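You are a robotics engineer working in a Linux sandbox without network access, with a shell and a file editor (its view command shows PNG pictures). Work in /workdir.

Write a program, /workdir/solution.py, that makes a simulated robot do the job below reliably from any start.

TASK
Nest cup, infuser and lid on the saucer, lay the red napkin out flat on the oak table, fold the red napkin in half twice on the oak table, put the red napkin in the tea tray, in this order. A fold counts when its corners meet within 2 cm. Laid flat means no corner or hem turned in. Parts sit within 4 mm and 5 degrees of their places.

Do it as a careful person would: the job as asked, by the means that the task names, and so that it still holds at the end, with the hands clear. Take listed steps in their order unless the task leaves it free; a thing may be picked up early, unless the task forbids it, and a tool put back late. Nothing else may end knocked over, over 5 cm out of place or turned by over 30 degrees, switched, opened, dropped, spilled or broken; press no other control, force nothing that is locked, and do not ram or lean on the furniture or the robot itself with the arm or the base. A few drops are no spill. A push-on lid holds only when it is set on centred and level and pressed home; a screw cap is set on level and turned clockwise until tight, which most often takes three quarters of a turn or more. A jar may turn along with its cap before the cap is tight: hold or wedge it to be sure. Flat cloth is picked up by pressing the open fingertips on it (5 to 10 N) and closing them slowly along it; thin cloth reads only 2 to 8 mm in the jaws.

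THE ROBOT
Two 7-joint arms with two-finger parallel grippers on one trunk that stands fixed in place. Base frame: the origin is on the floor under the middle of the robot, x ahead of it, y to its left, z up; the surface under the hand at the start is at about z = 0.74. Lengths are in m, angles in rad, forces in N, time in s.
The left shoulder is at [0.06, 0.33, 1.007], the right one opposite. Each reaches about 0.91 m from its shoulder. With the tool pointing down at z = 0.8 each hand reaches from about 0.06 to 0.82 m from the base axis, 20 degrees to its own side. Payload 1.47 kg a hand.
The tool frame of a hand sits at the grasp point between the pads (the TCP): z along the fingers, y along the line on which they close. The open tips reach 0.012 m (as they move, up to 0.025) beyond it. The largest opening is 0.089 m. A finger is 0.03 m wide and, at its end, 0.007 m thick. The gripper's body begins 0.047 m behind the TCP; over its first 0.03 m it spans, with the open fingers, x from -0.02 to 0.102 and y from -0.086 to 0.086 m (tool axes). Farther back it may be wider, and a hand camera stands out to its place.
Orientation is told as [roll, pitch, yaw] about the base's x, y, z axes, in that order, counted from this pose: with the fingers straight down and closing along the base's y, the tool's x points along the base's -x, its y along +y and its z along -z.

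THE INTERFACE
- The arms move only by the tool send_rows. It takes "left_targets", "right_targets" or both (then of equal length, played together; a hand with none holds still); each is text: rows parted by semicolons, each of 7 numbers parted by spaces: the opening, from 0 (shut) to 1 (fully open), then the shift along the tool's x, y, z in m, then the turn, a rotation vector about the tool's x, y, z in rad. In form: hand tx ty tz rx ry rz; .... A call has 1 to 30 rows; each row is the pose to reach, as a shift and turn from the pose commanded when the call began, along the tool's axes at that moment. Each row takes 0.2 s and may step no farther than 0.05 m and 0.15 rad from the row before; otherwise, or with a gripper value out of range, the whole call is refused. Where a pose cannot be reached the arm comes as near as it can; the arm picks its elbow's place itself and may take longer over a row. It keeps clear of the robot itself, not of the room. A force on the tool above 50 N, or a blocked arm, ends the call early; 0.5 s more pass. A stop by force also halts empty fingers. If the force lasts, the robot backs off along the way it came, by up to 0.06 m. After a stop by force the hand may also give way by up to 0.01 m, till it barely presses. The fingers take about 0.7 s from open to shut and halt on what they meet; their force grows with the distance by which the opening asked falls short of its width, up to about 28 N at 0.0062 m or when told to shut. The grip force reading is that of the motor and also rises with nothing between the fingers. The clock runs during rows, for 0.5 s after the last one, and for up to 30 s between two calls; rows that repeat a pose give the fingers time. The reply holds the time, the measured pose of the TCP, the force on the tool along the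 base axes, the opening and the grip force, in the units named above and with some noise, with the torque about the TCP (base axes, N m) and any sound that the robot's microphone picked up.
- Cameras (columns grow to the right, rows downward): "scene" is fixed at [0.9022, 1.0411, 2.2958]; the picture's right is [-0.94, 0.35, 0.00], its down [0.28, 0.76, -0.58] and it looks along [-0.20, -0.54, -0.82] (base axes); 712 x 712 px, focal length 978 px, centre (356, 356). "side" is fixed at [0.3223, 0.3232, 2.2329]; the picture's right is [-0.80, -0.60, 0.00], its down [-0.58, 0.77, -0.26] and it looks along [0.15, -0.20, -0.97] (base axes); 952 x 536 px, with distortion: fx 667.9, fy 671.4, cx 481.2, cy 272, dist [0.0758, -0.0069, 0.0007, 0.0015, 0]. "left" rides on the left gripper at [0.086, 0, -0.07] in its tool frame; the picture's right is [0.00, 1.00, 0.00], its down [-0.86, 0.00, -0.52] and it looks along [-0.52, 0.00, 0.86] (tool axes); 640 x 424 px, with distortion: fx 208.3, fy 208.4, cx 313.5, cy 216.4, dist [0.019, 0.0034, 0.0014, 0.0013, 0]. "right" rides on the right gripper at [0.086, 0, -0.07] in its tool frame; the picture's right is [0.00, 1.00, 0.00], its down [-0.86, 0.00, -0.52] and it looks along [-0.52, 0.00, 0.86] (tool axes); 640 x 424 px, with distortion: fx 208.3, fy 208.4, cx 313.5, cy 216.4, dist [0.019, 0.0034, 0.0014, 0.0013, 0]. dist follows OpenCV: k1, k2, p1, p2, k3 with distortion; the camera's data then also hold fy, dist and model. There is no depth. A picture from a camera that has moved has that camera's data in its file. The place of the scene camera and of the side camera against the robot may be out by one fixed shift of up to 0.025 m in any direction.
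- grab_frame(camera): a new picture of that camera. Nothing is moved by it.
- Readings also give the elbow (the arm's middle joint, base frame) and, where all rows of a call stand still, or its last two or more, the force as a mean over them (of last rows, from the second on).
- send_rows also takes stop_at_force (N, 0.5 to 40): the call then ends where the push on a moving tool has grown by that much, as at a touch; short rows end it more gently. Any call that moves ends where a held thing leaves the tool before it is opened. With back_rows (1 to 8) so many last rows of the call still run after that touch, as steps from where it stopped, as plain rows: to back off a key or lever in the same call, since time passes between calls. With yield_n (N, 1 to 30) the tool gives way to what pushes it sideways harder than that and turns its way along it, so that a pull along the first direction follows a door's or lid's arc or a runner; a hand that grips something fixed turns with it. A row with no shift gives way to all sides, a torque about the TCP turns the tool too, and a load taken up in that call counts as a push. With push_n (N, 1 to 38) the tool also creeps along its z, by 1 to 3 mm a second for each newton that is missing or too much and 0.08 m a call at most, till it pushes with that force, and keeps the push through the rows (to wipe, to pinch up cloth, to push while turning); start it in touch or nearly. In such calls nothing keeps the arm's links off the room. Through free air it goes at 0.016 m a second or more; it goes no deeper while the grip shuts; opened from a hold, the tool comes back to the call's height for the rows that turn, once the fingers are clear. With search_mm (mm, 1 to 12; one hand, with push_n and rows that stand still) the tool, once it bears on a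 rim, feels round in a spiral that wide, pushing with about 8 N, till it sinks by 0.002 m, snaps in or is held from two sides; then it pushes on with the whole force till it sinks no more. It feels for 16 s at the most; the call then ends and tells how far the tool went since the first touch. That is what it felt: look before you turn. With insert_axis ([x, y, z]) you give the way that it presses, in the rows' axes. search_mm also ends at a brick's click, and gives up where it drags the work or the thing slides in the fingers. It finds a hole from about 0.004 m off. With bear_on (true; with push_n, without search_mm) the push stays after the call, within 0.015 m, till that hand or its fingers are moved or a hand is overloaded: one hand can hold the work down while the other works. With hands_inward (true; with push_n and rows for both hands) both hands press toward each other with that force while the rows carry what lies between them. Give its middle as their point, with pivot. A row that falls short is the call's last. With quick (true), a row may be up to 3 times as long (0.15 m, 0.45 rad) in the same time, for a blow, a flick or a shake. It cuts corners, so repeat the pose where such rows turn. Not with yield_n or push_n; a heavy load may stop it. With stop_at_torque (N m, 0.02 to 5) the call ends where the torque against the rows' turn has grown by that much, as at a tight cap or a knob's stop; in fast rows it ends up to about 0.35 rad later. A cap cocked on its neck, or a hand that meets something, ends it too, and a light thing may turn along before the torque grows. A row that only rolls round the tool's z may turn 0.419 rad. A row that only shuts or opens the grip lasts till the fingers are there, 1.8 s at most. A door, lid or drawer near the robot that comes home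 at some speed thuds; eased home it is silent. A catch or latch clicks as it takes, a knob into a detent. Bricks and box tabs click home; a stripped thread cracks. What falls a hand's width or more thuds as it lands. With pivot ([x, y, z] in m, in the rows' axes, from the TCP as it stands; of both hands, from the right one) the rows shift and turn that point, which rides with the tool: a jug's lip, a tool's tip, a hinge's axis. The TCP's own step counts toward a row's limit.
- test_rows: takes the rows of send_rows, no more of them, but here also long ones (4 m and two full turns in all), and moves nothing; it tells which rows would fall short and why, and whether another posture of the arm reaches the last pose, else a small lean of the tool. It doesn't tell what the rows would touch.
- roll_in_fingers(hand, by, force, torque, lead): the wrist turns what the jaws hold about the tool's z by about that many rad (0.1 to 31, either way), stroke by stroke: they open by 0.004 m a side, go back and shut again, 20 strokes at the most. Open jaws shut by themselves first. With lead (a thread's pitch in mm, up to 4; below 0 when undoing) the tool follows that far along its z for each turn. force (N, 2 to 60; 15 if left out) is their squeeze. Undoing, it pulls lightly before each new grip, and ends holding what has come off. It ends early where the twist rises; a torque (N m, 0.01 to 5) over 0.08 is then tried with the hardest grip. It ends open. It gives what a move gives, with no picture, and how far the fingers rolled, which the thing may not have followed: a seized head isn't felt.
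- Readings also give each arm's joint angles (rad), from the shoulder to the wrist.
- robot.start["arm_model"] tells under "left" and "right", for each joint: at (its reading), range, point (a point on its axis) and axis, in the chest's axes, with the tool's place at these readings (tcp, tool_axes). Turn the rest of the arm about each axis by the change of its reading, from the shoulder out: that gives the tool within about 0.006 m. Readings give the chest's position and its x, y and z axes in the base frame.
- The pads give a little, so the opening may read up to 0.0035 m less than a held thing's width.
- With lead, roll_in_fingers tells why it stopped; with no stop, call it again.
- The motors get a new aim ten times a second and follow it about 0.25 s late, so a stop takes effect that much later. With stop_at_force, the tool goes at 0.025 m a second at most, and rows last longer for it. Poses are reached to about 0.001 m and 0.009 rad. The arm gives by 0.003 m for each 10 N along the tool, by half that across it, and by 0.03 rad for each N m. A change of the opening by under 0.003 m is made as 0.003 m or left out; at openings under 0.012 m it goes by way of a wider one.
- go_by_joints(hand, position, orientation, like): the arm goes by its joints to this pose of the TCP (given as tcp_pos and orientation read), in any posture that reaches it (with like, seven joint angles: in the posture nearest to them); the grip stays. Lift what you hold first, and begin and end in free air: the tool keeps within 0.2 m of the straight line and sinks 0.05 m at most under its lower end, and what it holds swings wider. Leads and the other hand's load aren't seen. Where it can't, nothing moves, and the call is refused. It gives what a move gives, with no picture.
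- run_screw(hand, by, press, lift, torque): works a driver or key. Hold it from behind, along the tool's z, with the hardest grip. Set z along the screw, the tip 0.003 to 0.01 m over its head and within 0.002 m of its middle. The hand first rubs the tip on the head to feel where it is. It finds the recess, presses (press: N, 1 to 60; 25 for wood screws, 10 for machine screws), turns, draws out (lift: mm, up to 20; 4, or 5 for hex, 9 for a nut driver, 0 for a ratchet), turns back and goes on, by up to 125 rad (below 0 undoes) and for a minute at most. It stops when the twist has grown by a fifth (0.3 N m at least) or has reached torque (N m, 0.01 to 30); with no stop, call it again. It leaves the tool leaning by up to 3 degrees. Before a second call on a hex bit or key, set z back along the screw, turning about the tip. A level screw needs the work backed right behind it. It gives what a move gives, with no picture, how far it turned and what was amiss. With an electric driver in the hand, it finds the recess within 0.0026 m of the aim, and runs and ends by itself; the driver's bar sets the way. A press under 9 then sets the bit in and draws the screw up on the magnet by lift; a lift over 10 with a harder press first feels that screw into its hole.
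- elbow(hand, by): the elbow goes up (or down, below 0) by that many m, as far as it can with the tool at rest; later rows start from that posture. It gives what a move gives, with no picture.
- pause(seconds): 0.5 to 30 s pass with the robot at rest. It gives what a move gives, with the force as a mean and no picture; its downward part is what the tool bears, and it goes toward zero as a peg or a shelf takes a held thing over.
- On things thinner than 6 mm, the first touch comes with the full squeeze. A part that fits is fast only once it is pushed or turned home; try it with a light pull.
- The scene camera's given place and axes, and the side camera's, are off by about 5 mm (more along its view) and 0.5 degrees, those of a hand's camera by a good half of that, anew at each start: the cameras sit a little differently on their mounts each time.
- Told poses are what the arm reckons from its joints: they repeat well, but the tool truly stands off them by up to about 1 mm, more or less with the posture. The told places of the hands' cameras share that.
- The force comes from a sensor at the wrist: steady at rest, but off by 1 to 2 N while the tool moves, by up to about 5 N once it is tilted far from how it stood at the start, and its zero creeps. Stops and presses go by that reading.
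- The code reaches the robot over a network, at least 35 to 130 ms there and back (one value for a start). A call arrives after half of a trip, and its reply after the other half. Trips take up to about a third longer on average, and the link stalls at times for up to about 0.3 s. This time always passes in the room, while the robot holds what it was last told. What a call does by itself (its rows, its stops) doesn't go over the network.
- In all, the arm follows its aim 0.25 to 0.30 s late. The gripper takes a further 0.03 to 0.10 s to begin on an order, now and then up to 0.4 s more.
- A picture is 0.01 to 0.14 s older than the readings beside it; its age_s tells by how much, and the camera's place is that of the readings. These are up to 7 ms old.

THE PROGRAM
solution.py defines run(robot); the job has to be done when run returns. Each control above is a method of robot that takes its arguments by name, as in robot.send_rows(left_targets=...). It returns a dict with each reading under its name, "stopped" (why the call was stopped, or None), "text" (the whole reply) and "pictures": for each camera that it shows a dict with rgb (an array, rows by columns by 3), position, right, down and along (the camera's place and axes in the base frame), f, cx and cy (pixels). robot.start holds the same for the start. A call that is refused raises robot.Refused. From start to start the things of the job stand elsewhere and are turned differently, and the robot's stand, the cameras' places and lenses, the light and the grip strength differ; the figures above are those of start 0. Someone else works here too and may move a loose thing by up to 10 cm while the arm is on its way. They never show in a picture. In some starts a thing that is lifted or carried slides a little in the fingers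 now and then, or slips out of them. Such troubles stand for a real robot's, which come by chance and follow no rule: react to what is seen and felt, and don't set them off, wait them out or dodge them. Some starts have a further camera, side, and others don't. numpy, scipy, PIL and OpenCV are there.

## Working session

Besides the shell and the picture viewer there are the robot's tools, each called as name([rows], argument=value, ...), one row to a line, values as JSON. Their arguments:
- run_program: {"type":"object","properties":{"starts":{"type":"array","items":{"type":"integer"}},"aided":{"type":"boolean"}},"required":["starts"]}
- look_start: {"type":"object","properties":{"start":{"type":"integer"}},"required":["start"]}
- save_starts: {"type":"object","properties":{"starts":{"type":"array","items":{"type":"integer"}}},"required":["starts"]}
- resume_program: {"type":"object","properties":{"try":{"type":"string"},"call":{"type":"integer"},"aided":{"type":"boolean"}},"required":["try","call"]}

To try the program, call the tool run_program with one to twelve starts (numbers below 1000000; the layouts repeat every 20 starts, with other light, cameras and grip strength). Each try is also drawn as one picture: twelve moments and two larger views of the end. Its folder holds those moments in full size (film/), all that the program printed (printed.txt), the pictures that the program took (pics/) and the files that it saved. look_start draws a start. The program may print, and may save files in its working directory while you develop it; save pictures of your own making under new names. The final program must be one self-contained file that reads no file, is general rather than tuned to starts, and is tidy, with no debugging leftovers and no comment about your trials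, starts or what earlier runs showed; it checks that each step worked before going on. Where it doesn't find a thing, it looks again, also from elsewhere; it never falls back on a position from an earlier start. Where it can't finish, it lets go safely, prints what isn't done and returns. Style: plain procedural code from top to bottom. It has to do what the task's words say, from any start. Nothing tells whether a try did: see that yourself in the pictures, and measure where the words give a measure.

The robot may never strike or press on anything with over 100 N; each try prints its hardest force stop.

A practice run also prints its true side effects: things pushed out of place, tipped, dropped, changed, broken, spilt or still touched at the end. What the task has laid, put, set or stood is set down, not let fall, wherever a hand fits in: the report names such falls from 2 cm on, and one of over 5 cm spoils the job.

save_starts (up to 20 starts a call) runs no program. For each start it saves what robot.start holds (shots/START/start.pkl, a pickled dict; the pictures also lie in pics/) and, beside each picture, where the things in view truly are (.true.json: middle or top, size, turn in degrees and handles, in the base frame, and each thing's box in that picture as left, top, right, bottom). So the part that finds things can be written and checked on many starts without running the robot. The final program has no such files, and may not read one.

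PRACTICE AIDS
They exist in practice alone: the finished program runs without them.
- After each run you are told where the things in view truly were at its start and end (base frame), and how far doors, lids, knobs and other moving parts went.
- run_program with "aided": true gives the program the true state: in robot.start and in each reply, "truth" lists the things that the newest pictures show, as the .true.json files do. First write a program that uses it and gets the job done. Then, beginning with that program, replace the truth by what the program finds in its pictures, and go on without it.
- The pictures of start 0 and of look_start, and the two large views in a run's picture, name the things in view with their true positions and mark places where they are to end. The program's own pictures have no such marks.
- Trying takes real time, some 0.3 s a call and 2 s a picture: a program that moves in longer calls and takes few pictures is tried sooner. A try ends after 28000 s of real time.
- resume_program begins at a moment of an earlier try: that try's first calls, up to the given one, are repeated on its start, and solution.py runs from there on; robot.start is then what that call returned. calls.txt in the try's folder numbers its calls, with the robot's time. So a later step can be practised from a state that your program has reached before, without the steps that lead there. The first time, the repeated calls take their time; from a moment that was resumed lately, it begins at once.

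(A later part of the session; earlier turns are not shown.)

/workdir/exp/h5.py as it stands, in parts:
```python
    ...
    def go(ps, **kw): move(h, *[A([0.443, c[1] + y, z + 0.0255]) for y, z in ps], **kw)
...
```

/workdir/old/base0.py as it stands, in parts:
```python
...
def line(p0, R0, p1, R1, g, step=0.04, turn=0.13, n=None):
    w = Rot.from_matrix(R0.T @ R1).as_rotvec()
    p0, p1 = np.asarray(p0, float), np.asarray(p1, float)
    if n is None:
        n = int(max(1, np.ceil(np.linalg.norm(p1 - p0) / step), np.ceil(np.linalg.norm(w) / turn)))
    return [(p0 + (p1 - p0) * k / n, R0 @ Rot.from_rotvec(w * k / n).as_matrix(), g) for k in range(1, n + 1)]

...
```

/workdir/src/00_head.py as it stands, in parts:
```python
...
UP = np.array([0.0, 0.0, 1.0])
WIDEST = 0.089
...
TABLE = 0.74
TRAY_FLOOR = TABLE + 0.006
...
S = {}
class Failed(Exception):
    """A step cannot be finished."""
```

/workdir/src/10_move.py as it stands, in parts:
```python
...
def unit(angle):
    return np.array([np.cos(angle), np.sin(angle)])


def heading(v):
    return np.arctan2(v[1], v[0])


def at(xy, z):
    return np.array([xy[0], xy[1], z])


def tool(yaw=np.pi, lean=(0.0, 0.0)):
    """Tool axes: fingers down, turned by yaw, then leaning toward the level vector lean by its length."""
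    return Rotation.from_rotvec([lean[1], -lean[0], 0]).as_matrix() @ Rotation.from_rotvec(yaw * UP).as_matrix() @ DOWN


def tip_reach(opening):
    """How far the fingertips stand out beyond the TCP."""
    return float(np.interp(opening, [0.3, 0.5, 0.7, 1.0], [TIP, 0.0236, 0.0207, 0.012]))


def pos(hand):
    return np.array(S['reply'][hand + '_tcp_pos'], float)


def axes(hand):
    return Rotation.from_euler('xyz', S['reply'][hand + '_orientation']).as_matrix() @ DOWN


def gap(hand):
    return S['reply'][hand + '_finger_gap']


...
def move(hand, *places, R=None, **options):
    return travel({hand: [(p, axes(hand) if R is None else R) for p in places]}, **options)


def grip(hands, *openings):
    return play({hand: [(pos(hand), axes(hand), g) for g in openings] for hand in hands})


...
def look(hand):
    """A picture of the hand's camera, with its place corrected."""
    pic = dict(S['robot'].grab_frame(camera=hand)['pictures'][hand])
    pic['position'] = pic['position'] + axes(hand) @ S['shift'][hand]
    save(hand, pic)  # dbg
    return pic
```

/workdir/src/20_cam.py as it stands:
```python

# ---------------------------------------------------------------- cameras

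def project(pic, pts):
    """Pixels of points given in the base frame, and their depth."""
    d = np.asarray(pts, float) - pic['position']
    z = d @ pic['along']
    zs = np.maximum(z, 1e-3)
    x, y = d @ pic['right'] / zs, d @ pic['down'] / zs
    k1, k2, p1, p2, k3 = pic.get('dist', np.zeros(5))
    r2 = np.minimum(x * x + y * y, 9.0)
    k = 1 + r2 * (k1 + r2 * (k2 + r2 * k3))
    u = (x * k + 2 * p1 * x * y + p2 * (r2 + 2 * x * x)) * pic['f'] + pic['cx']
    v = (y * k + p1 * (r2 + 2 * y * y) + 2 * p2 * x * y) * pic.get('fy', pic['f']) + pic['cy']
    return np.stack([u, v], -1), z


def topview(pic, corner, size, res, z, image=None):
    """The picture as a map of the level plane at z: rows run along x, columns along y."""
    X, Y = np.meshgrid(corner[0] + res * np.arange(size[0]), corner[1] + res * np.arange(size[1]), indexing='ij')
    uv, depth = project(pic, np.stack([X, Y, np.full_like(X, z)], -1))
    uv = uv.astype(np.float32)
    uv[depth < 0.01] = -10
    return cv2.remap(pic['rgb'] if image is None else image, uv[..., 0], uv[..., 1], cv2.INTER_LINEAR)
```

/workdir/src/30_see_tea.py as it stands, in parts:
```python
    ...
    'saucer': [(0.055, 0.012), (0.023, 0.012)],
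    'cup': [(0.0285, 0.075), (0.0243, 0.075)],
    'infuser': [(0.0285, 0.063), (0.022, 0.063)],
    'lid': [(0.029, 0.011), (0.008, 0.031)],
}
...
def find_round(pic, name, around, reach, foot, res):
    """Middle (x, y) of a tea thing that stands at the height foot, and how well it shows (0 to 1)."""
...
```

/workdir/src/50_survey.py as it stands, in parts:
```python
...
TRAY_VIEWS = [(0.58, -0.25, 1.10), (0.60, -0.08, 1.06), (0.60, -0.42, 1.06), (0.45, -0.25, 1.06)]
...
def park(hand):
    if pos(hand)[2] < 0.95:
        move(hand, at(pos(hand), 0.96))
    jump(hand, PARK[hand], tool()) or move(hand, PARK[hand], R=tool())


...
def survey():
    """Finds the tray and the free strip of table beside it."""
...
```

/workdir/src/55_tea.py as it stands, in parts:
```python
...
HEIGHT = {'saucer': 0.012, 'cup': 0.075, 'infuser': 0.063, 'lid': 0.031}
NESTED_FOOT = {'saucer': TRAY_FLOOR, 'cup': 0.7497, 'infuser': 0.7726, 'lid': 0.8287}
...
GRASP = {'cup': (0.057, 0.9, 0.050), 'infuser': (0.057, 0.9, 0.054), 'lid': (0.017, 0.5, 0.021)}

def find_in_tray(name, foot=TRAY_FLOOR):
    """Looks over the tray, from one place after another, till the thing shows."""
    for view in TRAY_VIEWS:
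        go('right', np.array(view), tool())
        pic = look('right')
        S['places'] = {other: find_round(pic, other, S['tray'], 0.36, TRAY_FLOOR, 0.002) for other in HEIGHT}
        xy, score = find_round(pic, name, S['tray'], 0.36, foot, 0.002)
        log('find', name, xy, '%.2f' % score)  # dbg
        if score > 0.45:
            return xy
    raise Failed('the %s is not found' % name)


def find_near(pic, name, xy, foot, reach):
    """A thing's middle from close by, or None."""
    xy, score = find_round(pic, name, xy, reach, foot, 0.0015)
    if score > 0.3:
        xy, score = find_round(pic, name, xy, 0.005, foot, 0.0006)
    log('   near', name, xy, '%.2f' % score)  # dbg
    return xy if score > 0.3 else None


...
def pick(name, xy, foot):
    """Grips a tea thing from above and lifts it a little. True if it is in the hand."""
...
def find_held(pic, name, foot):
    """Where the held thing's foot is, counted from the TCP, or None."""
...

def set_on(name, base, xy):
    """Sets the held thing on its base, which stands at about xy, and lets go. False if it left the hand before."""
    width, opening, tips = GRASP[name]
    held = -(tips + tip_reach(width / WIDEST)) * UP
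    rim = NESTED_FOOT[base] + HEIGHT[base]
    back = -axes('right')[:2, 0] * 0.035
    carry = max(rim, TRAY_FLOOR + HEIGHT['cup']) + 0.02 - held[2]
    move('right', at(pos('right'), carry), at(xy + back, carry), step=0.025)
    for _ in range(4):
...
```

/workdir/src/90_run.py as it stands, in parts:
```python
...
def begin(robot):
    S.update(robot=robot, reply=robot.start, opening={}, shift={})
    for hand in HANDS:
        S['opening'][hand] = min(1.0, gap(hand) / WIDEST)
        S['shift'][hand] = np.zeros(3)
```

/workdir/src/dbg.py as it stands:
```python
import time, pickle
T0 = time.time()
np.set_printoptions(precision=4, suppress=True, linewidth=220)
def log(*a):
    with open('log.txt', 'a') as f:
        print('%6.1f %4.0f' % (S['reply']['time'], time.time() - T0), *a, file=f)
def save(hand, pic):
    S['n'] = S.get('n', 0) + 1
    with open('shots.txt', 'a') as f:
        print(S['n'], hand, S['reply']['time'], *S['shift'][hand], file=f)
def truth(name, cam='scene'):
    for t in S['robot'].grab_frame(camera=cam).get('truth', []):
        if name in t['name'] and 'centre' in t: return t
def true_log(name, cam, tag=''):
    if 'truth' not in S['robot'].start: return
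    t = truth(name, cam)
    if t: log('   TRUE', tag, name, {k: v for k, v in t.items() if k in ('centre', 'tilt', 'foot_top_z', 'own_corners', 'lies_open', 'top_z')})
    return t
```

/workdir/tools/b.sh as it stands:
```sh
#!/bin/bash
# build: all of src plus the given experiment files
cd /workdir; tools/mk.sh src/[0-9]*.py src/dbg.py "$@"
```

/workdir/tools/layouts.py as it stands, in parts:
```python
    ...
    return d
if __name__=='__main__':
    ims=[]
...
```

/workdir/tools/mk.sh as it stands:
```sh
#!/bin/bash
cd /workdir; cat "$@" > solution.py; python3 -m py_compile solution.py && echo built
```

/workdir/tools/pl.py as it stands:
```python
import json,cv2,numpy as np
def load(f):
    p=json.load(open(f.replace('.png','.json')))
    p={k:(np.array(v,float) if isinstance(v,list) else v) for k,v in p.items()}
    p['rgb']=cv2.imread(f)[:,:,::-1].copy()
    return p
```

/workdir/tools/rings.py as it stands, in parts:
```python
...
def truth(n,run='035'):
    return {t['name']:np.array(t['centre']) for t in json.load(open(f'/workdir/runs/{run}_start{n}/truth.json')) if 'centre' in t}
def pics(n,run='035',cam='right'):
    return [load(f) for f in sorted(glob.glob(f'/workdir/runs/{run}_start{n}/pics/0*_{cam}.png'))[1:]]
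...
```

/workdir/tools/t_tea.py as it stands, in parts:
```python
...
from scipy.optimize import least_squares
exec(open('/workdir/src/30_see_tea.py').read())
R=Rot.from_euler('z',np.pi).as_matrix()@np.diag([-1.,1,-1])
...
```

```bash
cd /workdir && python3 - <<'EOF'
s=open('src/30_see_tea.py').read()
s=s.replace("[(0.0285, 0.075), (0.0243, 0.075)]","[(0.0282, 0.075), (0.024, 0.075)]").replace("[(0.0285, 0.063), (0.022, 0.063)]","[(0.0282, 0.063), (0.0218, 0.063)]").replace("[(0.029, 0.011), (0.008, 0.031)]","[(0.0287, 0.011), (0.008, 0.031)]")
open('src/30_see_tea.py','w').write(s)
s=open('src/55_tea.py').read()
i=s.index('def find_in_tray'); j=s.index('def find_near')
s=s[:i]+'''def find_in_tray(name):
    """Looks over the tray, from one place after another, till the thing shows standing. Its middle, or None."""
    for view in TRAY_VIEWS:
        go('right', np.array(view), tool())
        pic = look('right')
        S['places'] = {other: find_round(pic, other, S['tray'], 0.36, TRAY_FLOOR, 0.002) for other in HEIGHT}
        log('find', name, S['places'][name])  # dbg
        if S['places'][name][1] > 0.45:
            return S['places'][name][0]


'''+s[j:]
i=s.index('def set_on')
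s=s[:i]+'''def set_on(name, base, correction):
    """Sets the held thing on its base and lets go. False if it left the hand before."""
    width, opening, tips = GRASP[name]
    held = -(tips + tip_reach(width / WIDEST)) * UP
    rim = NESTED_FOOT[base] + HEIGHT[base]
    back = -axes('right')[:2, 0] * 0.055
    carry = max(rim, TRAY_FLOOR + HEIGHT['cup']) + 0.015 - held[2]
    for _ in range(4):
        move('right', at(pos('right'), carry), at(S['stack'] + back, carry), at(S['stack'] + back, rim + 0.03 - held[2]), step=0.025)
        if gap('right') < width - 0.007:
            return False
        pic = look('right')
        seen = find_near(pic, base, S['stack'], NESTED_FOOT[base], 0.13)
        if seen is None:
            move('right', at(S['stack'] + back, carry + 0.08))
            seen = find_near(look('right'), base, S['stack'], NESTED_FOOT[base], 0.13)
        if seen is None:
            continue
        moved, S['stack'] = np.linalg.norm(seen - S['stack']), seen
        if moved > 0.012:
            continue
        seen = find_held(pic, name, (pos('right') + held)[2])
        held = held if seen is None else seen
        aim = S['stack'] + correction
        move('right', at(aim, rim + 0.03) - held, at(aim, rim + 0.006) - held, step=0.015)
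        move('right', at(aim, NESTED_FOOT[name] - 0.012) - held, step=0.004, stop_at_force=4)
        high = (pos('right') + held)[2] - NESTED_FOOT[name]
        log('down', name, 'high %.4f' % high, S['reply']['right_wrist_force'], gap('right'))  # dbg
        if gap('right') < width - 0.007:
            return False
        if high < 0.006:
            touch = width / WIDEST
            grip(['right'], touch - 0.02, touch + 0.04, touch + 0.1, opening)
            move('right', pos('right') + 0.05 * UP, step=0.015)
            return True
    raise Failed('the %s does not go on the %s' % (name, base))


def nest(name, base):
    """Puts one tea thing on another, and looks from above whether it sits centred."""
    xy, foot, correction = find_in_tray(name), TRAY_FLOOR, np.zeros(2)
    for _ in range(7):
        if xy is None:
            raise Failed('the %s is not found standing' % name)
        if pick(name, xy, foot):
            set_on(name, base, correction)
        move('right', at(pos('right'), 0.93), at(S['stack'] - axes('right')[:2, 0] * 0.06, 0.93), opening=1.0)
        xy, foot = find_near(look('right'), name, S['stack'], NESTED_FOOT[name], 0.012), NESTED_FOOT[name]
        true_log(name, 'right')  # dbg
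        if xy is None:
            xy, foot = find_in_tray(name), TRAY_FLOOR
        elif np.linalg.norm(xy - S['stack']) > 0.0022:
            correction = correction + 0.7 * (S['stack'] - xy)
        else:
            return
    raise Failed('the %s does not sit centred on the %s' % (name, base))


def nest_tea():
    S['stack'] = find_in_tray('saucer')
    if S['stack'] is None:
        raise Failed('the saucer is not found')
    nest('cup', 'saucer')
    nest('infuser', 'cup')
    nest('lid', 'infuser')
    park('right')

'''
open('src/55_tea.py','w').write(s)
EOF
cat > exp/t1.py <<'EOF'
def run(robot):
    begin(robot)
    try:
        survey()
        nest_tea()
    except Failed as e:
        print('FAILED', e)
EOF
tools/b.sh exp/t1.py; sed -n 1,200p exp/h5.py | head -80
```

```text
built
def run(robot):
    begin(robot)
    C = corners(nap('left')); h = 'left'
    R = rot(np.pi)
    c = A([0.443, C[:, 1].mean(), 0])
    wide(h, c, R); nap(h)
    def go(ps, **kw): move(h, *[A([0.443, c[1] + y, z + 0.0255]) for y, z in ps], **kw)
    go([(0, 0.80), (0, 0.89), (0.06, 0.89)], step=0.025, hold=3); nap('scene'); shot(h)
    go([(0.03, 0.87), (-0.08, 0.775), (-0.11, 0.748)], step=0.02); nap('scene')
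    open_slow((h,), 0.6); nap(h)
    move(h, pos(h) + [0, 0, 0.09])
    print(spread(corners(look(0.46, 0.25, 0.90))))
```

run_program(starts=[2,10,15,16,17,18], aided=true)

```text
start 2: the program ran to its end; ended at 106 s after 74 calls; force stops 0; side effects: none; picture: runs/040_start2/film.png
truly, at the start (base frame, m): green cup middle [0.485, -0.415, 0.783], turned -157.0 degrees; steel infuser middle [0.441, -0.314, 0.777], turned -157.0 degrees; green lid middle [0.555, -0.325, 0.761], turned -157.0 degrees; red napkin middle [0.663, 0.242, 0.758], its own corners [[0.692, 0.284, 0.741], [0.76, 0.246, 0.742], [0.719, 0.116, 0.741], [0.548, 0.272, 0.745]], 32% lying open; oak table top [0.624, -0.235, 0.74], turned 90.0 degrees; tea tray top [0.481, -0.357, 0.746], turned 23.0 degrees; tea tray middle [0.481, -0.357, 0.751], turned 23.0 degrees; saucer middle [0.336, -0.42, 0.752], turned -157.0 degrees
truly, at the end (base frame, m): green cup middle [0.337, -0.42, 0.787], turned -156.0 degrees; steel infuser middle [0.336, -0.42, 0.804], turned -157.0 degrees; green lid middle [0.335, -0.42, 0.844], turned -157.0 degrees; red napkin middle [0.663, 0.242, 0.758], its own corners [[0.692, 0.284, 0.741], [0.76, 0.246, 0.742], [0.719, 0.116, 0.741], [0.548, 0.272, 0.745]], 32% lying open; oak table top [0.624, -0.235, 0.74], turned 90.0 degrees; tea tray top [0.481, -0.357, 0.746], turned 23.0 degrees; tea tray middle [0.481, -0.357, 0.751], turned 23.0 degrees; saucer middle [0.336, -0.42, 0.752], turned -157.0 degrees

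start 10: the program ran to its end; ended at 118 s after 76 calls; force stops 0; side effects: none; picture: runs/040_start10/film.png
truly, at the start (base frame, m): green cup middle [0.55, -0.225, 0.783], turned 9.0 degrees; steel infuser middle [0.567, -0.333, 0.777], turned 9.0 degrees; green lid middle [0.46, -0.295, 0.761], turned 9.0 degrees; red napkin middle [0.658, 0.286, 0.76], its own corners [[0.709, 0.285, 0.741], [0.733, 0.219, 0.741], [0.632, 0.209, 0.741], [0.619, 0.426, 0.741]], 28% lying open; oak table top [0.674, -0.185, 0.74], turned 90.0 degrees; tea tray top [0.539, -0.282, 0.746], turned -171.0 degrees; tea tray middle [0.539, -0.282, 0.751], turned -171.0 degrees; saucer middle [0.695, -0.257, 0.752], turned 9.0 degrees
truly, at the end (base frame, m): green cup middle [0.694, -0.257, 0.787], turned 9.0 degrees; steel infuser middle [0.693, -0.257, 0.804], turned 5.0 degrees; green lid middle [0.693, -0.257, 0.844], turned 9.0 degrees; red napkin middle [0.658, 0.286, 0.76], its own corners [[0.709, 0.285, 0.741], [0.733, 0.219, 0.741], [0.632, 0.209, 0.741], [0.619, 0.426, 0.741]], 28% lying open; oak table top [0.674, -0.185, 0.74], turned 90.0 degrees; tea tray top [0.539, -0.282, 0.746], turned -171.0 degrees; tea tray middle [0.539, -0.282, 0.751], turned -171.0 degrees; saucer middle [0.695, -0.257, 0.752], turned 9.0 degrees

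start 15: the program ran to its end; ended at 107 s after 76 calls; force stops 0; side effects: none; picture: runs/040_start15/film.png
truly, at the start (base frame, m): green cup middle [0.548, -0.418, 0.783], turned -169.0 degrees; steel infuser middle [0.527, -0.309, 0.777], turned -169.0 degrees; green lid middle [0.636, -0.345, 0.761], turned -169.0 degrees; red napkin middle [0.614, 0.307, 0.756], its own corners [[0.654, 0.347, 0.74], [0.695, 0.268, 0.741], [0.585, 0.144, 0.741], [0.522, 0.383, 0.741]], 33% lying open; oak table top [0.674, -0.185, 0.74], turned 90.0 degrees; tea tray top [0.557, -0.36, 0.746], turned 11.0 degrees; saucer middle [0.402, -0.389, 0.752], turned -169.0 degrees; tea tray middle [0.557, -0.36, 0.751], turned 11.0 degrees
truly, at the end (base frame, m): green cup middle [0.401, -0.39, 0.787], turned -168.0 degrees; steel infuser middle [0.401, -0.389, 0.804], turned -170.0 degrees; green lid middle [0.4, -0.39, 0.844], turned -169.0 degrees; red napkin middle [0.614, 0.307, 0.756], its own corners [[0.654, 0.347, 0.74], [0.695, 0.268, 0.741], [0.585, 0.144, 0.741], [0.522, 0.383, 0.741]], 33% lying open; oak table top [0.674, -0.185, 0.74], turned 90.0 degrees; tea tray top [0.557, -0.36, 0.746], turned 11.0 degrees; saucer middle [0.402, -0.389, 0.752], turned -169.0 degrees; tea tray middle [0.557, -0.36, 0.751], turned 11.0 degrees

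start 16: the program ran to its end; ended at 158 s after 119 calls; force stops 0; side effects: none; picture: runs/040_start16/film.png
truly, at the start (base frame, m): green cup middle [0.439, -0.069, 0.783], turned 75.0 degrees; steel infuser middle [0.545, -0.098, 0.777], turned 75.0 degrees; green lid middle [0.466, -0.18, 0.761], turned 75.0 degrees; red napkin middle [0.625, 0.385, 0.756], its own corners [[0.659, 0.438, 0.74], [0.722, 0.393, 0.747], [0.698, 0.253, 0.741], [0.494, 0.433, 0.741]], 34% lying open; oak table top [0.624, -0.085, 0.74], turned 90.0 degrees; tea tray top [0.487, -0.103, 0.746], turned -105.0 degrees; tea tray middle [0.487, -0.103, 0.751], turned -105.0 degrees; saucer middle [0.529, 0.049, 0.752], turned 75.0 degrees
truly, at the end (base frame, m): green cup middle [0.527, 0.05, 0.787], turned 74.0 degrees; steel infuser middle [0.528, 0.049, 0.804], turned 71.0 degrees; green lid middle [0.527, 0.048, 0.844], turned 75.0 degrees; red napkin middle [0.625, 0.385, 0.756], its own corners [[0.659, 0.438, 0.74], [0.722, 0.393, 0.747], [0.698, 0.253, 0.741], [0.494, 0.433, 0.741]], 34% lying open; oak table top [0.624, -0.085, 0.74], turned 90.0 degrees; tea tray top [0.487, -0.103, 0.746], turned -105.0 degrees; tea tray middle [0.487, -0.103, 0.751], turned -105.0 degrees

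start 17: the program ran to its end; ended at 136 s after 102 calls; force stops 0; side effects: none; picture: runs/040_start17/film.png
truly, at the start (base frame, m): green cup middle [0.506, -0.298, 0.783], turned -93.0 degrees; steel infuser middle [0.396, -0.291, 0.777], turned -93.0 degrees; green lid middle [0.457, -0.195, 0.761], turned -93.0 degrees; red napkin middle [0.692, 0.328, 0.756], its own corners [[0.716, 0.386, 0.74], [0.789, 0.364, 0.761], [0.748, 0.173, 0.741], [0.573, 0.387, 0.741]], 36% lying open; oak table top [0.674, -0.135, 0.74], turned 90.0 degrees; tea tray top [0.452, -0.275, 0.746], turned 87.0 degrees; tea tray middle [0.452, -0.275, 0.751], turned 87.0 degrees; saucer middle [0.443, -0.433, 0.752], turned -93.0 degrees
truly, at the end (base frame, m): green cup middle [0.441, -0.432, 0.787], turned -104.0 degrees; steel infuser middle [0.441, -0.431, 0.804], turned -90.0 degrees; green lid middle [0.44, -0.431, 0.844], turned -98.0 degrees; red napkin middle [0.692, 0.328, 0.756], its own corners [[0.716, 0.386, 0.74], [0.789, 0.364, 0.761], [0.748, 0.173, 0.741], [0.573, 0.387, 0.741]], 36% lying open; oak table top [0.674, -0.135, 0.74], turned 90.0 degrees; tea tray top [0.452, -0.275, 0.746], turned 87.0 degrees; saucer middle [0.443, -0.433, 0.752], turned -93.0 degrees; tea tray middle [0.452, -0.275, 0.751], turned 87.0 degrees

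start 18: the program ran to its end; ended at 147 s after 94 calls; force stops 0; side effects: none; picture: runs/040_start18/film.png
truly, at the start (base frame, m): green cup middle [0.594, -0.283, 0.783], turned -53.0 degrees; steel infuser middle [0.506, -0.349, 0.777], turned -53.0 degrees; green lid middle [0.49, -0.236, 0.761], turned -53.0 degrees; red napkin middle [0.641, 0.385, 0.758], its own corners [[0.67, 0.431, 0.74], [0.73, 0.39, 0.741], [0.673, 0.256, 0.741], [0.538, 0.421, 0.741]], 30% lying open; oak table top [0.674, -0.085, 0.74], turned 90.0 degrees; tea tray top [0.538, -0.3, 0.746], turned 127.0 degrees; tea tray middle [0.538, -0.3, 0.751], turned 127.0 degrees; saucer middle [0.633, -0.426, 0.752], turned -53.0 degrees
truly, at the end (base frame, m): green cup middle [0.632, -0.426, 0.787], turned -53.0 degrees; steel infuser middle [0.632, -0.426, 0.804], turned -49.0 degrees; green lid middle [0.631, -0.426, 0.844], turned -53.0 degrees; red napkin middle [0.641, 0.385, 0.758], its own corners [[0.67, 0.431, 0.74], [0.73, 0.39, 0.741], [0.673, 0.256, 0.741], [0.538, 0.421, 0.741]], 30% lying open; oak table top [0.674, -0.085, 0.74], turned 90.0 degrees; tea tray top [0.538, -0.3, 0.746], turned 127.0 degrees; tea tray middle [0.538, -0.3, 0.751], turned 127.0 degrees; saucer middle [0.633, -0.426, 0.752], turned -53.0 degrees
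```

```bash
cd /workdir && for n in 16 17; do grep -E "near (cup|saucer)|held|down|TRUE|stop|shift" runs/040_start$n/log.txt | cut -c12-110 | sed -n 1,26p; echo; done
```

```text
 shift right [-0.0022 -0.0006  0.0007]
 shift left [0.0008 0.002  0.0002]
    near cup [ 0.4389 -0.0688] 0.93
    near cup [ 0.4399 -0.0699] 0.85
    near saucer [0.5275 0.0495] 0.81
    near cup [0.4847 0.0774] 0.72
    held cup [-1.8805  0.0962] dz -3 0.85
    stop: stopped in row 6 (right hand): the force on the tool changed by as muc {'right': array([0
 down cup high -0.0018 [-0.1, 0.2, 0.1] 0.0572
    near cup [0.5262 0.0503] 0.85
    TRUE  cup {'centre': [0.529, 0.05, 0.787], 'tilt': 0, 'foot_top_z': [0.75, 0.825]}
    near cup [0.5266 0.0498] 0.85
    held infuser [1.4211 0.1249] dz 0 0.76
    stop: stopped in row 17 (right hand): the force on the tool changed by as mu {'right': array([0
 down infuser high 0.0017 [0.3, 0.3, 0.5] 0.0577
    TRUE  infuser {'centre': [0.526, 0.05, 0.804], 'tilt': 0, 'foot_top_z': [0.773, 0.836]}
    near cup [0.5261 0.0491] 0.85
    held infuser [ 6.8999 -3.5184] dz 0 0.55
    stop: stopped in row 17 (right hand): the force on the tool changed by as mu {'right': array([0
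 down infuser high 0.0001 [1.0, -0.5, 0.8] 0.0577
    TRUE  infuser {'centre': [0.525, 0.051, 0.804], 'tilt': 0, 'foot_top_z': [0.773, 0.836]}
    near cup [0.5248 0.0497] 0.83
    held infuser [ 0.3589 -0.7088] dz 0 0.81
    stop: stopped in row 17 (right hand): the force on the tool changed by as mu {'right': array([0
 down infuser high 0.0009 [-0.1, 0.1, 0.6] 0.0577
    TRUE  infuser {'centre': [0.528, 0.049, 0.804], 'tilt': 0, 'foot_top_z': [0.773, 0.836]}

 shift right [-0.0022 -0.0021  0.0021]
 shift left [ 0.0033  0.0028 -0.0038]
    near cup [ 0.5019 -0.3004] 0.95
    stop: stopped in row 7 (right hand): the force on the tool changed by as muc {'right': array([ 
    near cup [ 0.4429 -0.4316] 0.00
    TRUE  cup {'centre': [0.454, -0.339, 0.783], 'tilt': 0, 'foot_top_z': [0.746, 0.821]}
    near cup [ 0.4536 -0.3388] 0.93
    near cup [ 0.4551 -0.3396] 0.83
    stop: stopped in row 5 (right hand): the held thing left the tool; the comma {'right': array([ 
    near cup [ 0.4429 -0.4316] 0.00
    TRUE  cup {'centre': [0.462, -0.33, 0.783], 'tilt': 0, 'foot_top_z': [0.746, 0.821]}
    near cup [ 0.461  -0.3301] 0.94
    near cup [ 0.4628 -0.331 ] 0.80
    near saucer [ 0.4409 -0.4319] 0.83
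    near cup [ 0.3924 -0.41  ] 0.82
    held cup [-0.789   0.7327] dz -1 0.84
    stop: stopped in row 6 (right hand): the force on the tool changed by as muc {'right': array([ 
 down cup high -0.0006 [-0.2, -0.5, 0.3] 0.058
    near cup [ 0.4395 -0.4316] 0.88
    TRUE  cup {'centre': [0.441, -0.432, 0.787], 'tilt': 0, 'foot_top_z': [0.75, 0.825]}
    near cup [ 0.439  -0.4318] 0.85
    held infuser [-1.5584 -0.1793] dz -8 0.61
    stop: stopped in row 17 (right hand): the force on the tool changed by as mu {'right': array([ 
 down infuser high -0.0016 [-0.2, -0.2, 0.6] 0.0568
    TRUE  infuser {'centre': [0.441, -0.431, 0.804], 'tilt': 0, 'foot_top_z': [0.773, 0.836]}
    held lid [-0.8173  0.4421] dz -1 0.42
```

```bash
cd /workdir && ls runs/015_start0/pics | tail -8; cat > /tmp/a.py <<'EOF'
import sys,time; sys.path.insert(0,'/workdir/tools')
from rings import *
ims=[]
for n in range(12):
    T=json.load(open(f'/workdir/runs/035_start{n}/truth.json')); t=[t for t in T if 'napkin' in t['name']][0]
    c=np.array(t['centre'][:2])-0.17
    top=topview(pics(n,cam='left')[0],c,(340,340),0.001,0.745).copy()
    for k,p in enumerate(t['own_corners']):
        q=((np.array(p[:2])-c)*1000).astype(int); cv2.circle(top,(int(q[1]),int(q[0])),5,[(0,0,255),(0,255,255),(0,255,0),(255,0,255)][k],1)
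    ims.append(top[::-1,::-1])
cv2.imwrite('/workdir/view/m.png',np.vstack([np.hstack(ims[i:i+4]) for i in (0,4,8)])[:,:,::-1])
EOF
python3 /tmp/a.py
```

```text
113_left.json
113_left.png
123_scene.json
123_scene.png
125_scene.json
125_scene.png
132_left.json
132_left.png
```

View /workdir/view/m.png

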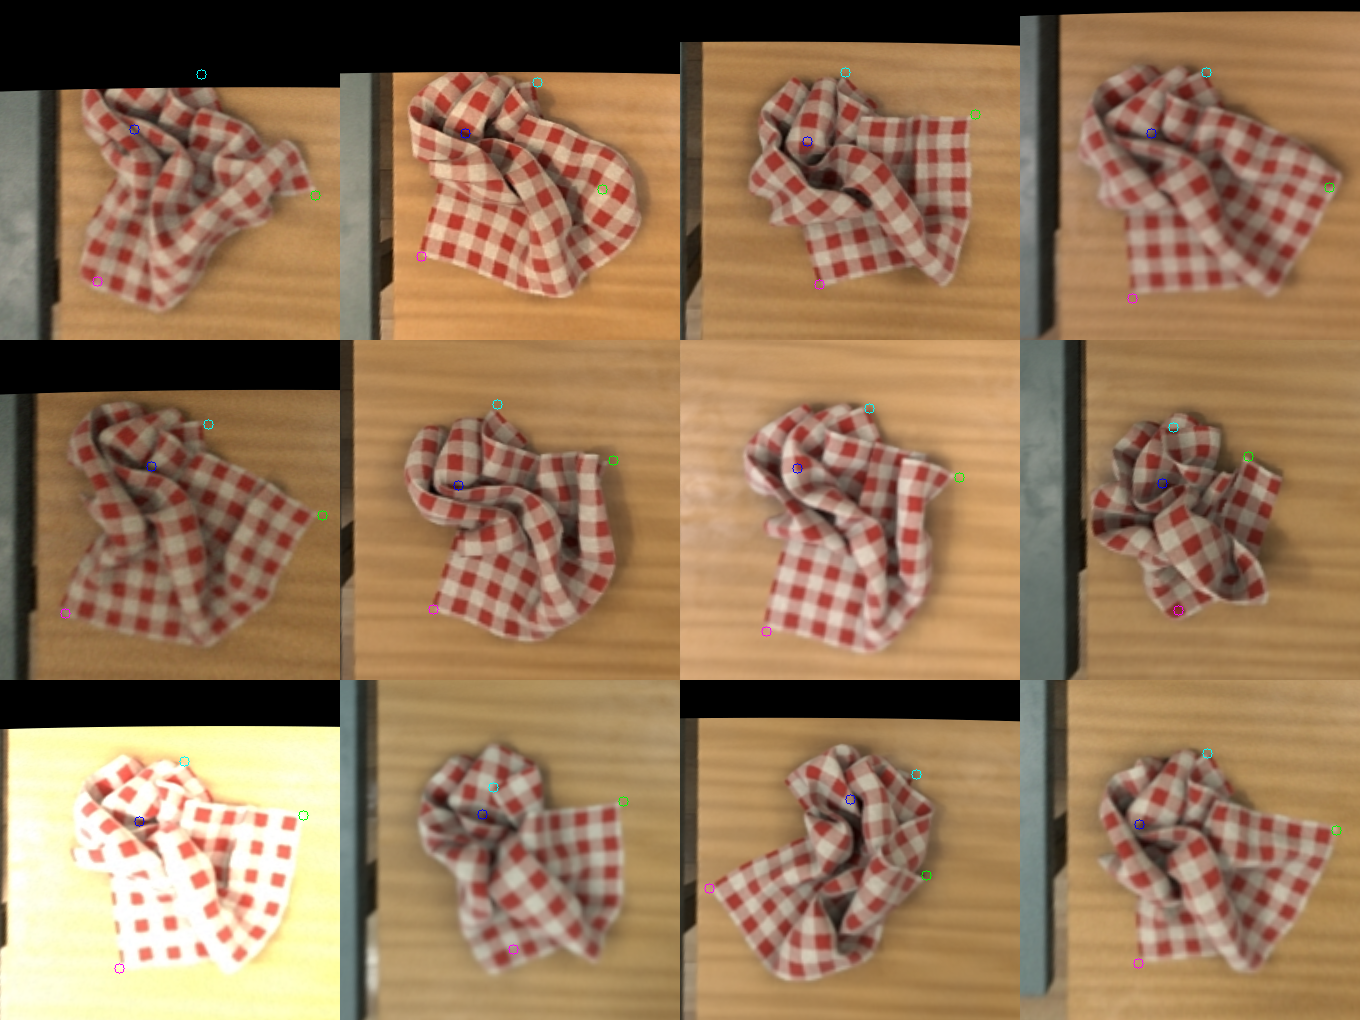

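```bash
cd /workdir && ls runs/015_start0/pics/*.png | xargs -n1 basename | tr '\n' ' '; grep -n NAP runs/015_start0/printed.txt | tail -12 | cut -c1-200; cat > /tmp/a.py <<'EOF'
import sys,time; sys.path.insert(0,'/workdir/tools')
from rings import *
fs=sorted(glob.glob('/workdir/runs/015_start0/pics/*_left.png'))
f=[x for x in fs if int(x.split('/')[-1][:3])<=103][-1]; print(f)
p=load(f); print(p['position'],p['along'])
top=topview(p,[0.28,0.04],(900,900),0.0005,0.741)[::-1,::-1]
cv2.imwrite('/workdir/view/m.png',top[:,:,::-1])
EOF
python3 /tmp/a.py
```

```text
113_left.png 123_scene.png 125_scene.png 132_left.png 7:   NAP  [[0.684, 0.478, 0.746], [0.708, 0.144, 0.741], [0.397, 0.129, 0.74], [0.372, 0.441, 0.743]] 0.89 0.76 [0.536, 0.301, 0.742] {}
8:   NAP  [[0.602, 0.476, 0.746], [0.625, 0.142, 0.741], [0.31, 0.127, 0.74], [0.29, 0.44, 0.745]] 0.9 0.76 [0.453, 0.299, 0.742] {}
11:   NAP  [[0.604, 0.475, 0.747], [0.625, 0.142, 0.741], [0.294, 0.139, 0.741], [0.293, 0.455, 0.741]] 0.95 0.755 [0.454, 0.301, 0.742] {}Traceback (most recent call last):
  File "/tmp/a.py", line 4, in <module>
    f=[x for x in fs if int(x.split('/')[-1][:3])<=103][-1]; print(f)
      ~~~~~~~~~~~~~~~~~~~~~~~~~~~~~~~~~~~~~~~~~~~~~~~~~^^^^
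IndexError: list index out of range
```

View /workdir/view/m.png

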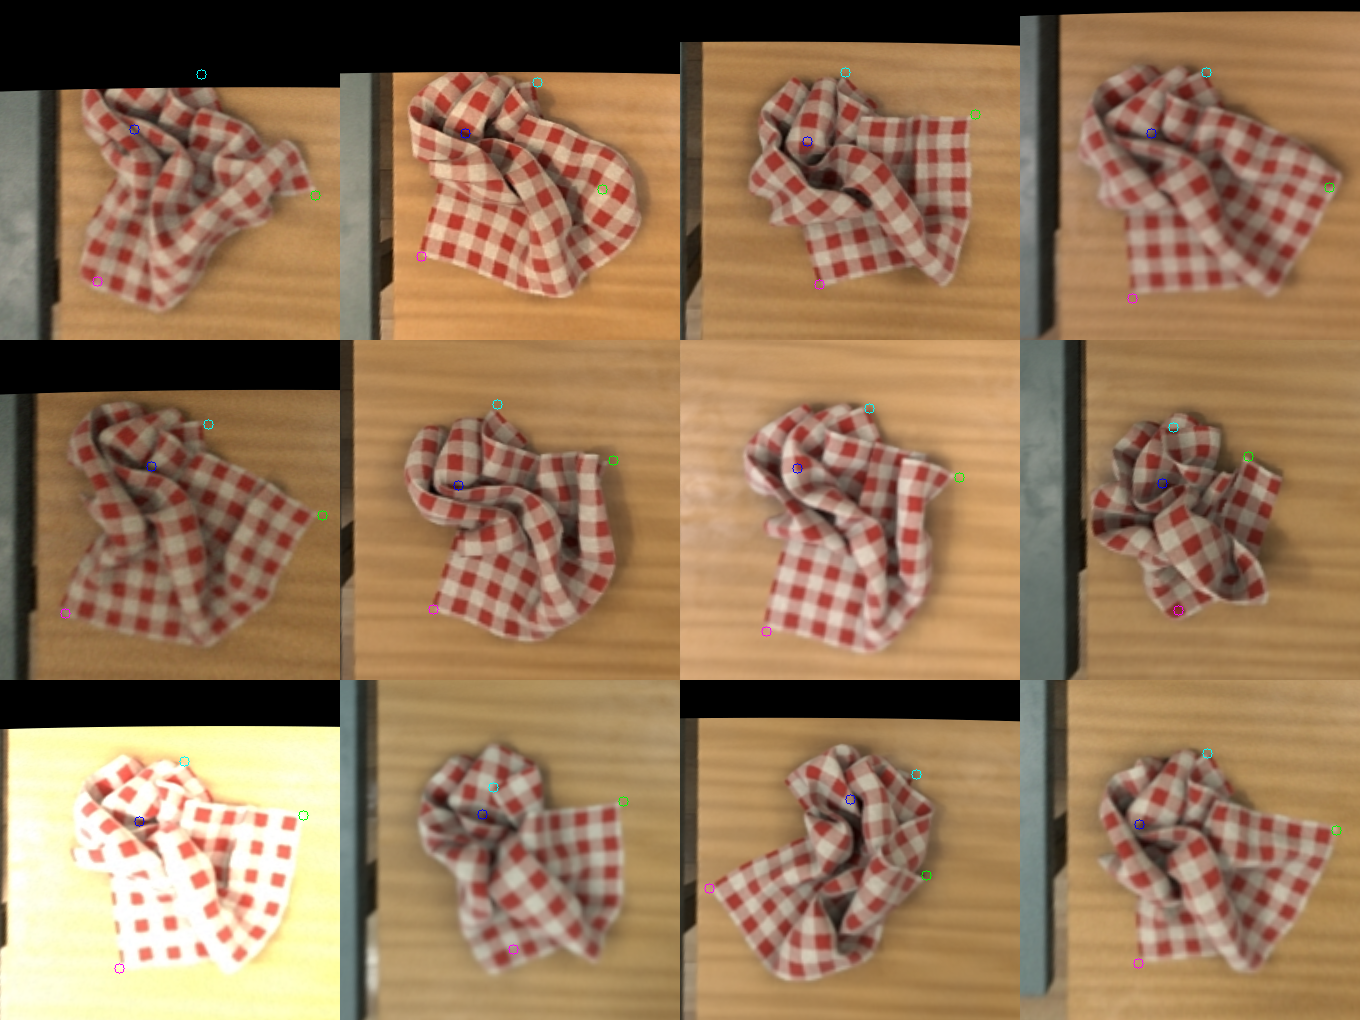

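```bash
cd /workdir && ls runs/01[4-9]*/pics/*left.png runs/02[0-3]*/pics/*left.png | sed 's#runs/##;s#_start0/pics##;s#_left.png##' | tr '\n' ' '; cat > /tmp/a.py <<'EOF'
import sys,time; sys.path.insert(0,'/workdir/tools')
from rings import *
import glob
fs=sorted(glob.glob('/workdir/runs/01[5-9]_start0/pics/*_left.png')+glob.glob('/workdir/runs/02[0-3]_start0/pics/*_left.png'))
best=None
for f in fs:
    p=load(f); top=topview(p,[0.26,0.08],(400,440),0.001,0.741).astype(float)+5
    a=((np.log(top[...,1]/top[...,2])<0.3)&(top.sum(-1)>150)).sum()
    if best is None or a>best[0]: best=(a,f)
print(best); p=load(best[1]); print(p['position'],p['along'])
top=topview(p,[0.26,0.08],(800,880),0.0005,0.741)[::-1,::-1]
cv2.imwrite('/workdir/view/m.png',top[:,:,::-1])
EOF
python3 /tmp/a.py
```

```text
014/112 014/130 014/138 015/113 015/132 016/133 016/134 016/144 016/147 016/150 016/157 017/134 017/135 017/144 017/148 017/151 017/154 017/161 018/134 018/135 018/145 018/150 018/153 018/160 019/134 019/135 019/145 019/151 019/155 019/161 020/134 020/135 020/144 020/150 020/153 020/160 021/134 021/135 022/134 022/135 022/145 022/151 022/153 022/156 022/163 023/134 023/135 023/144 023/150 023/153 023/160 (np.int64(110154), '/workdir/runs/017_start0/pics/135_left.png')
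[0.586  0.2799 1.0501] [-0.5207  0.0018 -0.8538]
```

View /workdir/view/m.png

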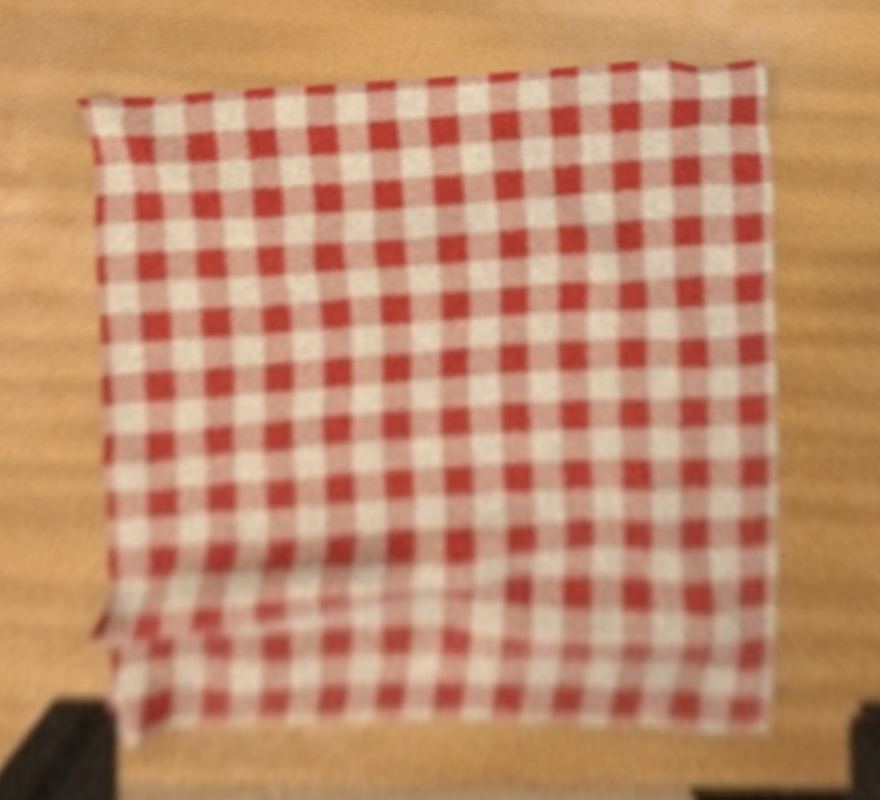

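```bash
cd /workdir && cat > src/35_see_cloth.py <<'EOF'
# ---------------------------------------------------------------- seeing the napkin

RES = 0.001
PERIOD = 0.0298
SLIVER = 0.0035


def disc(radius):
    n = 2 * int(round(radius / RES)) + 1
    return cv2.getStructuringElement(cv2.MORPH_ELLIPSE, (n, n))


def local_mean(values, where, width):
    small = lambda image: cv2.GaussianBlur(cv2.resize(np.float32(image), None, fx=0.125, fy=0.125, interpolation=cv2.INTER_AREA), (0, 0), width / RES / 8)
    mean = (small(values * where) + 1e-4 * np.median(values[where])) / (small(where) + 1e-4)
    return cv2.resize(mean, values.shape[::-1])


def map_cloth(pic, middle, reach, z=TABLE + 0.001):
    """A map of the table round middle with the napkin's outline, or None if the napkin is not there."""
    n = int(2 * reach / RES) // 8 * 8
    corner = np.asarray(middle[:2]) - reach
    free = np.zeros(pic['rgb'].shape[:2], np.uint8)
    free[2:int(pic['cy']) + 28, 2:-2] = 1
    seen = topview(pic, corner, (n, n), RES, z, free) > 0
    top = cv2.GaussianBlur(topview(pic, corner, (n, n), RES, z).astype(np.float32), (0, 0), 1) + 8
    redness, yellowness = np.log(top[..., 0] / top[..., 1]), np.log(top[..., 1] / top[..., 2])
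    table = seen & (corner[1] + RES * np.arange(n) < S['edge'] + 0.004)
    if table.sum() < 5000:
        return None
    dye = redness - yellowness
    red = cv2.morphologyEx(np.uint8(table & (dye > np.percentile(dye[table], 10) + 0.65)), cv2.MORPH_OPEN, disc(0.002))
    count, label, stats, _ = cv2.connectedComponentsWithStats(cv2.dilate(red, disc(0.02)))
    if red.sum() < 300:
        return None
    red &= label == 1 + stats[1:, cv2.CC_STAT_AREA].argmax()
    away = cv2.distanceTransform(1 - red, cv2.DIST_L2, 3) * RES
    core = cv2.morphologyEx(red, cv2.MORPH_CLOSE, disc(0.012)) > 0
    ring, pale = table & (away > 0.03) & (away < 0.08), core & (away > 0.003)
    if ring.sum() < 300 or pale.sum() < 100:
        return None
    low, high = local_mean(yellowness, pale, 0.05), local_mean(yellowness, ring, 0.03)
    cover = np.clip(np.maximum((high - yellowness) / np.maximum(high - low, 0.08),
                               (dye - local_mean(dye, ring, 0.03)) / 1.0), 0, 1) * table * (away < 0.032)
    mask = cv2.morphologyEx(np.uint8((cover > 0.5) | (cv2.erode(np.uint8(core), disc(0.003)) > 0)), cv2.MORPH_OPEN, disc(0.002))
    outline = max(cv2.findContours(mask, cv2.RETR_EXTERNAL, cv2.CHAIN_APPROX_NONE)[0], key=cv2.contourArea)
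    mask = cv2.drawContours(mask * 0, [outline], 0, 1, -1)
    outline = corner + RES * outline[:, 0, ::-1]
    if np.sum(outline[:, 0] * np.roll(outline[:, 1], -1) - outline[:, 1] * np.roll(outline[:, 0], -1)) < 0:
        outline = outline[::-1]
    return {'corner': corner, 'mask': np.float32(mask), 'seen': np.float32(seen), 'outline': outline, 'red': np.clip(redness, -1, 1.5),
            'area': mask.sum() * RES ** 2, 'middle': corner + RES * np.argwhere(mask).mean(0),
            'whole': bool(seen[cv2.dilate(mask, disc(0.006)) > 0].all()), 'top': top}


def sample(view, layer, pts):
    ij = np.float32((pts - view['corner']) / RES).reshape(-1, pts.shape[-2], 2)
    return cv2.remap(view[layer], ij[..., 1], ij[..., 0], cv2.INTER_LINEAR).reshape(pts.shape[:-1])


def fit_corner(view, tip, inward):
    """Fits a corner of the napkin, hems and checks, near a tip of the outline: place, way in, kind and match."""
    steps = np.arange(0.0015, 0.046, 0.003)
    u, v = (g.ravel() for g in np.meshgrid(steps, steps))
    weight = np.exp(-(u + v) / 0.05)
    stripe = lambda t: np.tanh(2 * np.sin(2 * np.pi * (t - SLIVER) / PERIOD))
    patterns = np.array([a * stripe(u) + b * stripe(v) for a, b in ((1, 1), (1, -1), (-1, -1), (-1, 1))])
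    patterns -= np.average(patterns, 1, weight)[:, None]
    patterns *= weight / np.sqrt((patterns ** 2) @ weight)[:, None]
    rim = np.arange(0.004, 0.036, 0.004)
    inner = np.array([np.r_[rim, rim * 0 + 0.0035], np.r_[rim * 0 + 0.0035, rim]])
    outer = np.array([np.r_[rim - 0.004, rim * 0 - 0.004, -0.003], np.r_[rim * 0 - 0.004, rim - 0.004, -0.003]])
    shifts = np.stack(np.meshgrid(*[np.arange(-0.0075, 0.008, 0.0015)] * 2), -1).reshape(-1, 1, 2)
    best = {'match': -1}
    for way in heading(inward) + np.radians(np.arange(-24, 25, 4)):
        hems = np.array([unit(way - np.pi / 4), unit(way + np.pi / 4)])
        red = sample(view, 'red', tip + shifts + np.c_[u, v] @ hems)
        red -= np.average(red, 1, weight)[:, None]
        likeness = red @ patterns.T / np.sqrt((red ** 2) @ weight + 1e-3)[:, None]
        shape = sample(view, 'mask', tip + shifts + inner.T @ hems).mean(1) - sample(view, 'mask', tip + shifts + outer.T @ hems).mean(1)
        match = likeness * np.clip(shape, 0, 1)[:, None]
        i, kind = np.unravel_index(match.argmax(), match.shape)
        if match[i, kind] > best['match']:
            best = {'at': tip + shifts[i, 0], 'in': unit(way), 'kind': kind, 'match': float(match[i, kind])}
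    return best


def find_tips(view):
    """The tips of the outline. A tip's match is high where it is a true corner that lies flat."""
    outline = view['outline']
    length = np.r_[0, np.cumsum(np.linalg.norm(np.diff(outline, axis=0, append=outline[:1]), axis=1))]
    along = np.arange(0, length[-1], 0.002)
    pts = np.stack([np.interp(along, length[:-1], outline[:, k], period=length[-1]) for k in (0, 1)], -1)
    ahead, behind = (sum(np.roll(pts, -side * k, 0) - pts for k in range(4, 16)) for side in (1, -1))
    angle = (heading(behind.T) - heading(ahead.T)) % (2 * np.pi)
    tips = []
    for i in np.argsort(angle):
        if angle[i] > 2.4 or len(tips) > 11:
            break
        near = np.arange(i - 8, i + 9) % len(pts)
        if angle[i] <= angle[near].min() and sample(view, 'seen', pts[i] + 0.006 * unit(np.arange(6)).T).min() > 0.5:
            inward = unit(heading(ahead[i]) + angle[i] / 2)
            tip = fit_corner(view, pts[i], inward)
            if tip['match'] < 0.5:
                tip.update({'at': pts[i], 'in': inward})
            tips.append(dict(tip, angle=angle[i]))
    return tips

EOF
cat > tools/cl.py <<'EOF'
import sys,time,glob,json; sys.path.insert(0,'/workdir/tools')
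from pl import load
for f in ('00_head','10_move','20_cam','35_see_cloth'): exec(open('/workdir/src/%s.py'%f).read())
np.set_printoptions(precision=4,suppress=True,linewidth=200)
def draw(v,tips,true=(),half=0.2,text=''):
    im=np.uint8(np.clip(v['top']-8,0,255)); n=im.shape[0]
    im=im[::-1,::-1].copy()
    P=lambda p:(int(round(n-1-(p[1]-v['corner'][1])/RES)),int(round(n-1-(p[0]-v['corner'][0])/RES)))
    for p in v['outline'][::3]: im[P(p)[1],P(p)[0]]=(0,0,255)
    for p in true: cv2.circle(im,P(p),6,(0,255,255),1)
    for t in tips:
        c=(0,255,0) if t['match']>0.5 else (0,0,0)
        cv2.line(im,P(t['at']),P(t['at']+0.02*t['in']),c,2)
        q=P(t['at']-0.016*t['in']); cv2.putText(im,'%d:%d'%(t['match']*100,t['kind']),(q[0]-14,q[1]+4),0,0.42,(0,90,0) if t['match']>0.5 else (0,0,0),1)
    c=P((v['outline'].min(0)+v['outline'].max(0))/2); h=int(half/RES); im=np.pad(im,((h,h),(h,h),(0,0)))[c[1]:c[1]+2*h,c[0]:c[0]+2*h].copy()
    cv2.putText(im,text,(3,14),0,0.45,(255,255,255),1)
    return im
def sheet(ims,cols,scale=1.0):
    while len(ims)%cols: ims.append(ims[0]*0)
    im=np.vstack([np.hstack(ims[i:i+cols]) for i in range(0,len(ims),cols)])
    cv2.imwrite('/workdir/view/m.png',cv2.resize(im,None,fx=scale,fy=scale,interpolation=cv2.INTER_AREA)[:,:,::-1])
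if __name__=='__main__':
    ims=[]
    for n in range(12):
        T=json.load(open(f'/workdir/runs/035_start{n}/truth.json')); t=[t for t in T if 'napkin' in t['name']][0]
        S['edge']=[x for x in T if x['name']=='oak table'][0]['top'][1]+0.625
        p=load(sorted(glob.glob(f'/workdir/runs/035_start{n}/pics/0*_left.png'))[1])
        t0=time.time(); v=map_cloth(p,[0.58,0.3],0.34); t1=time.time(); tips=find_tips(v)
        ims.append(draw(v,tips,t['own_corners'],0.16,'%d %.3f %s %.1f %.1f'%(n,v['area'],v['whole'],t1-t0,time.time()-t1)))
    sheet(ims,4)
EOF
python3 tools/cl.py
```

```text
(no output)
```

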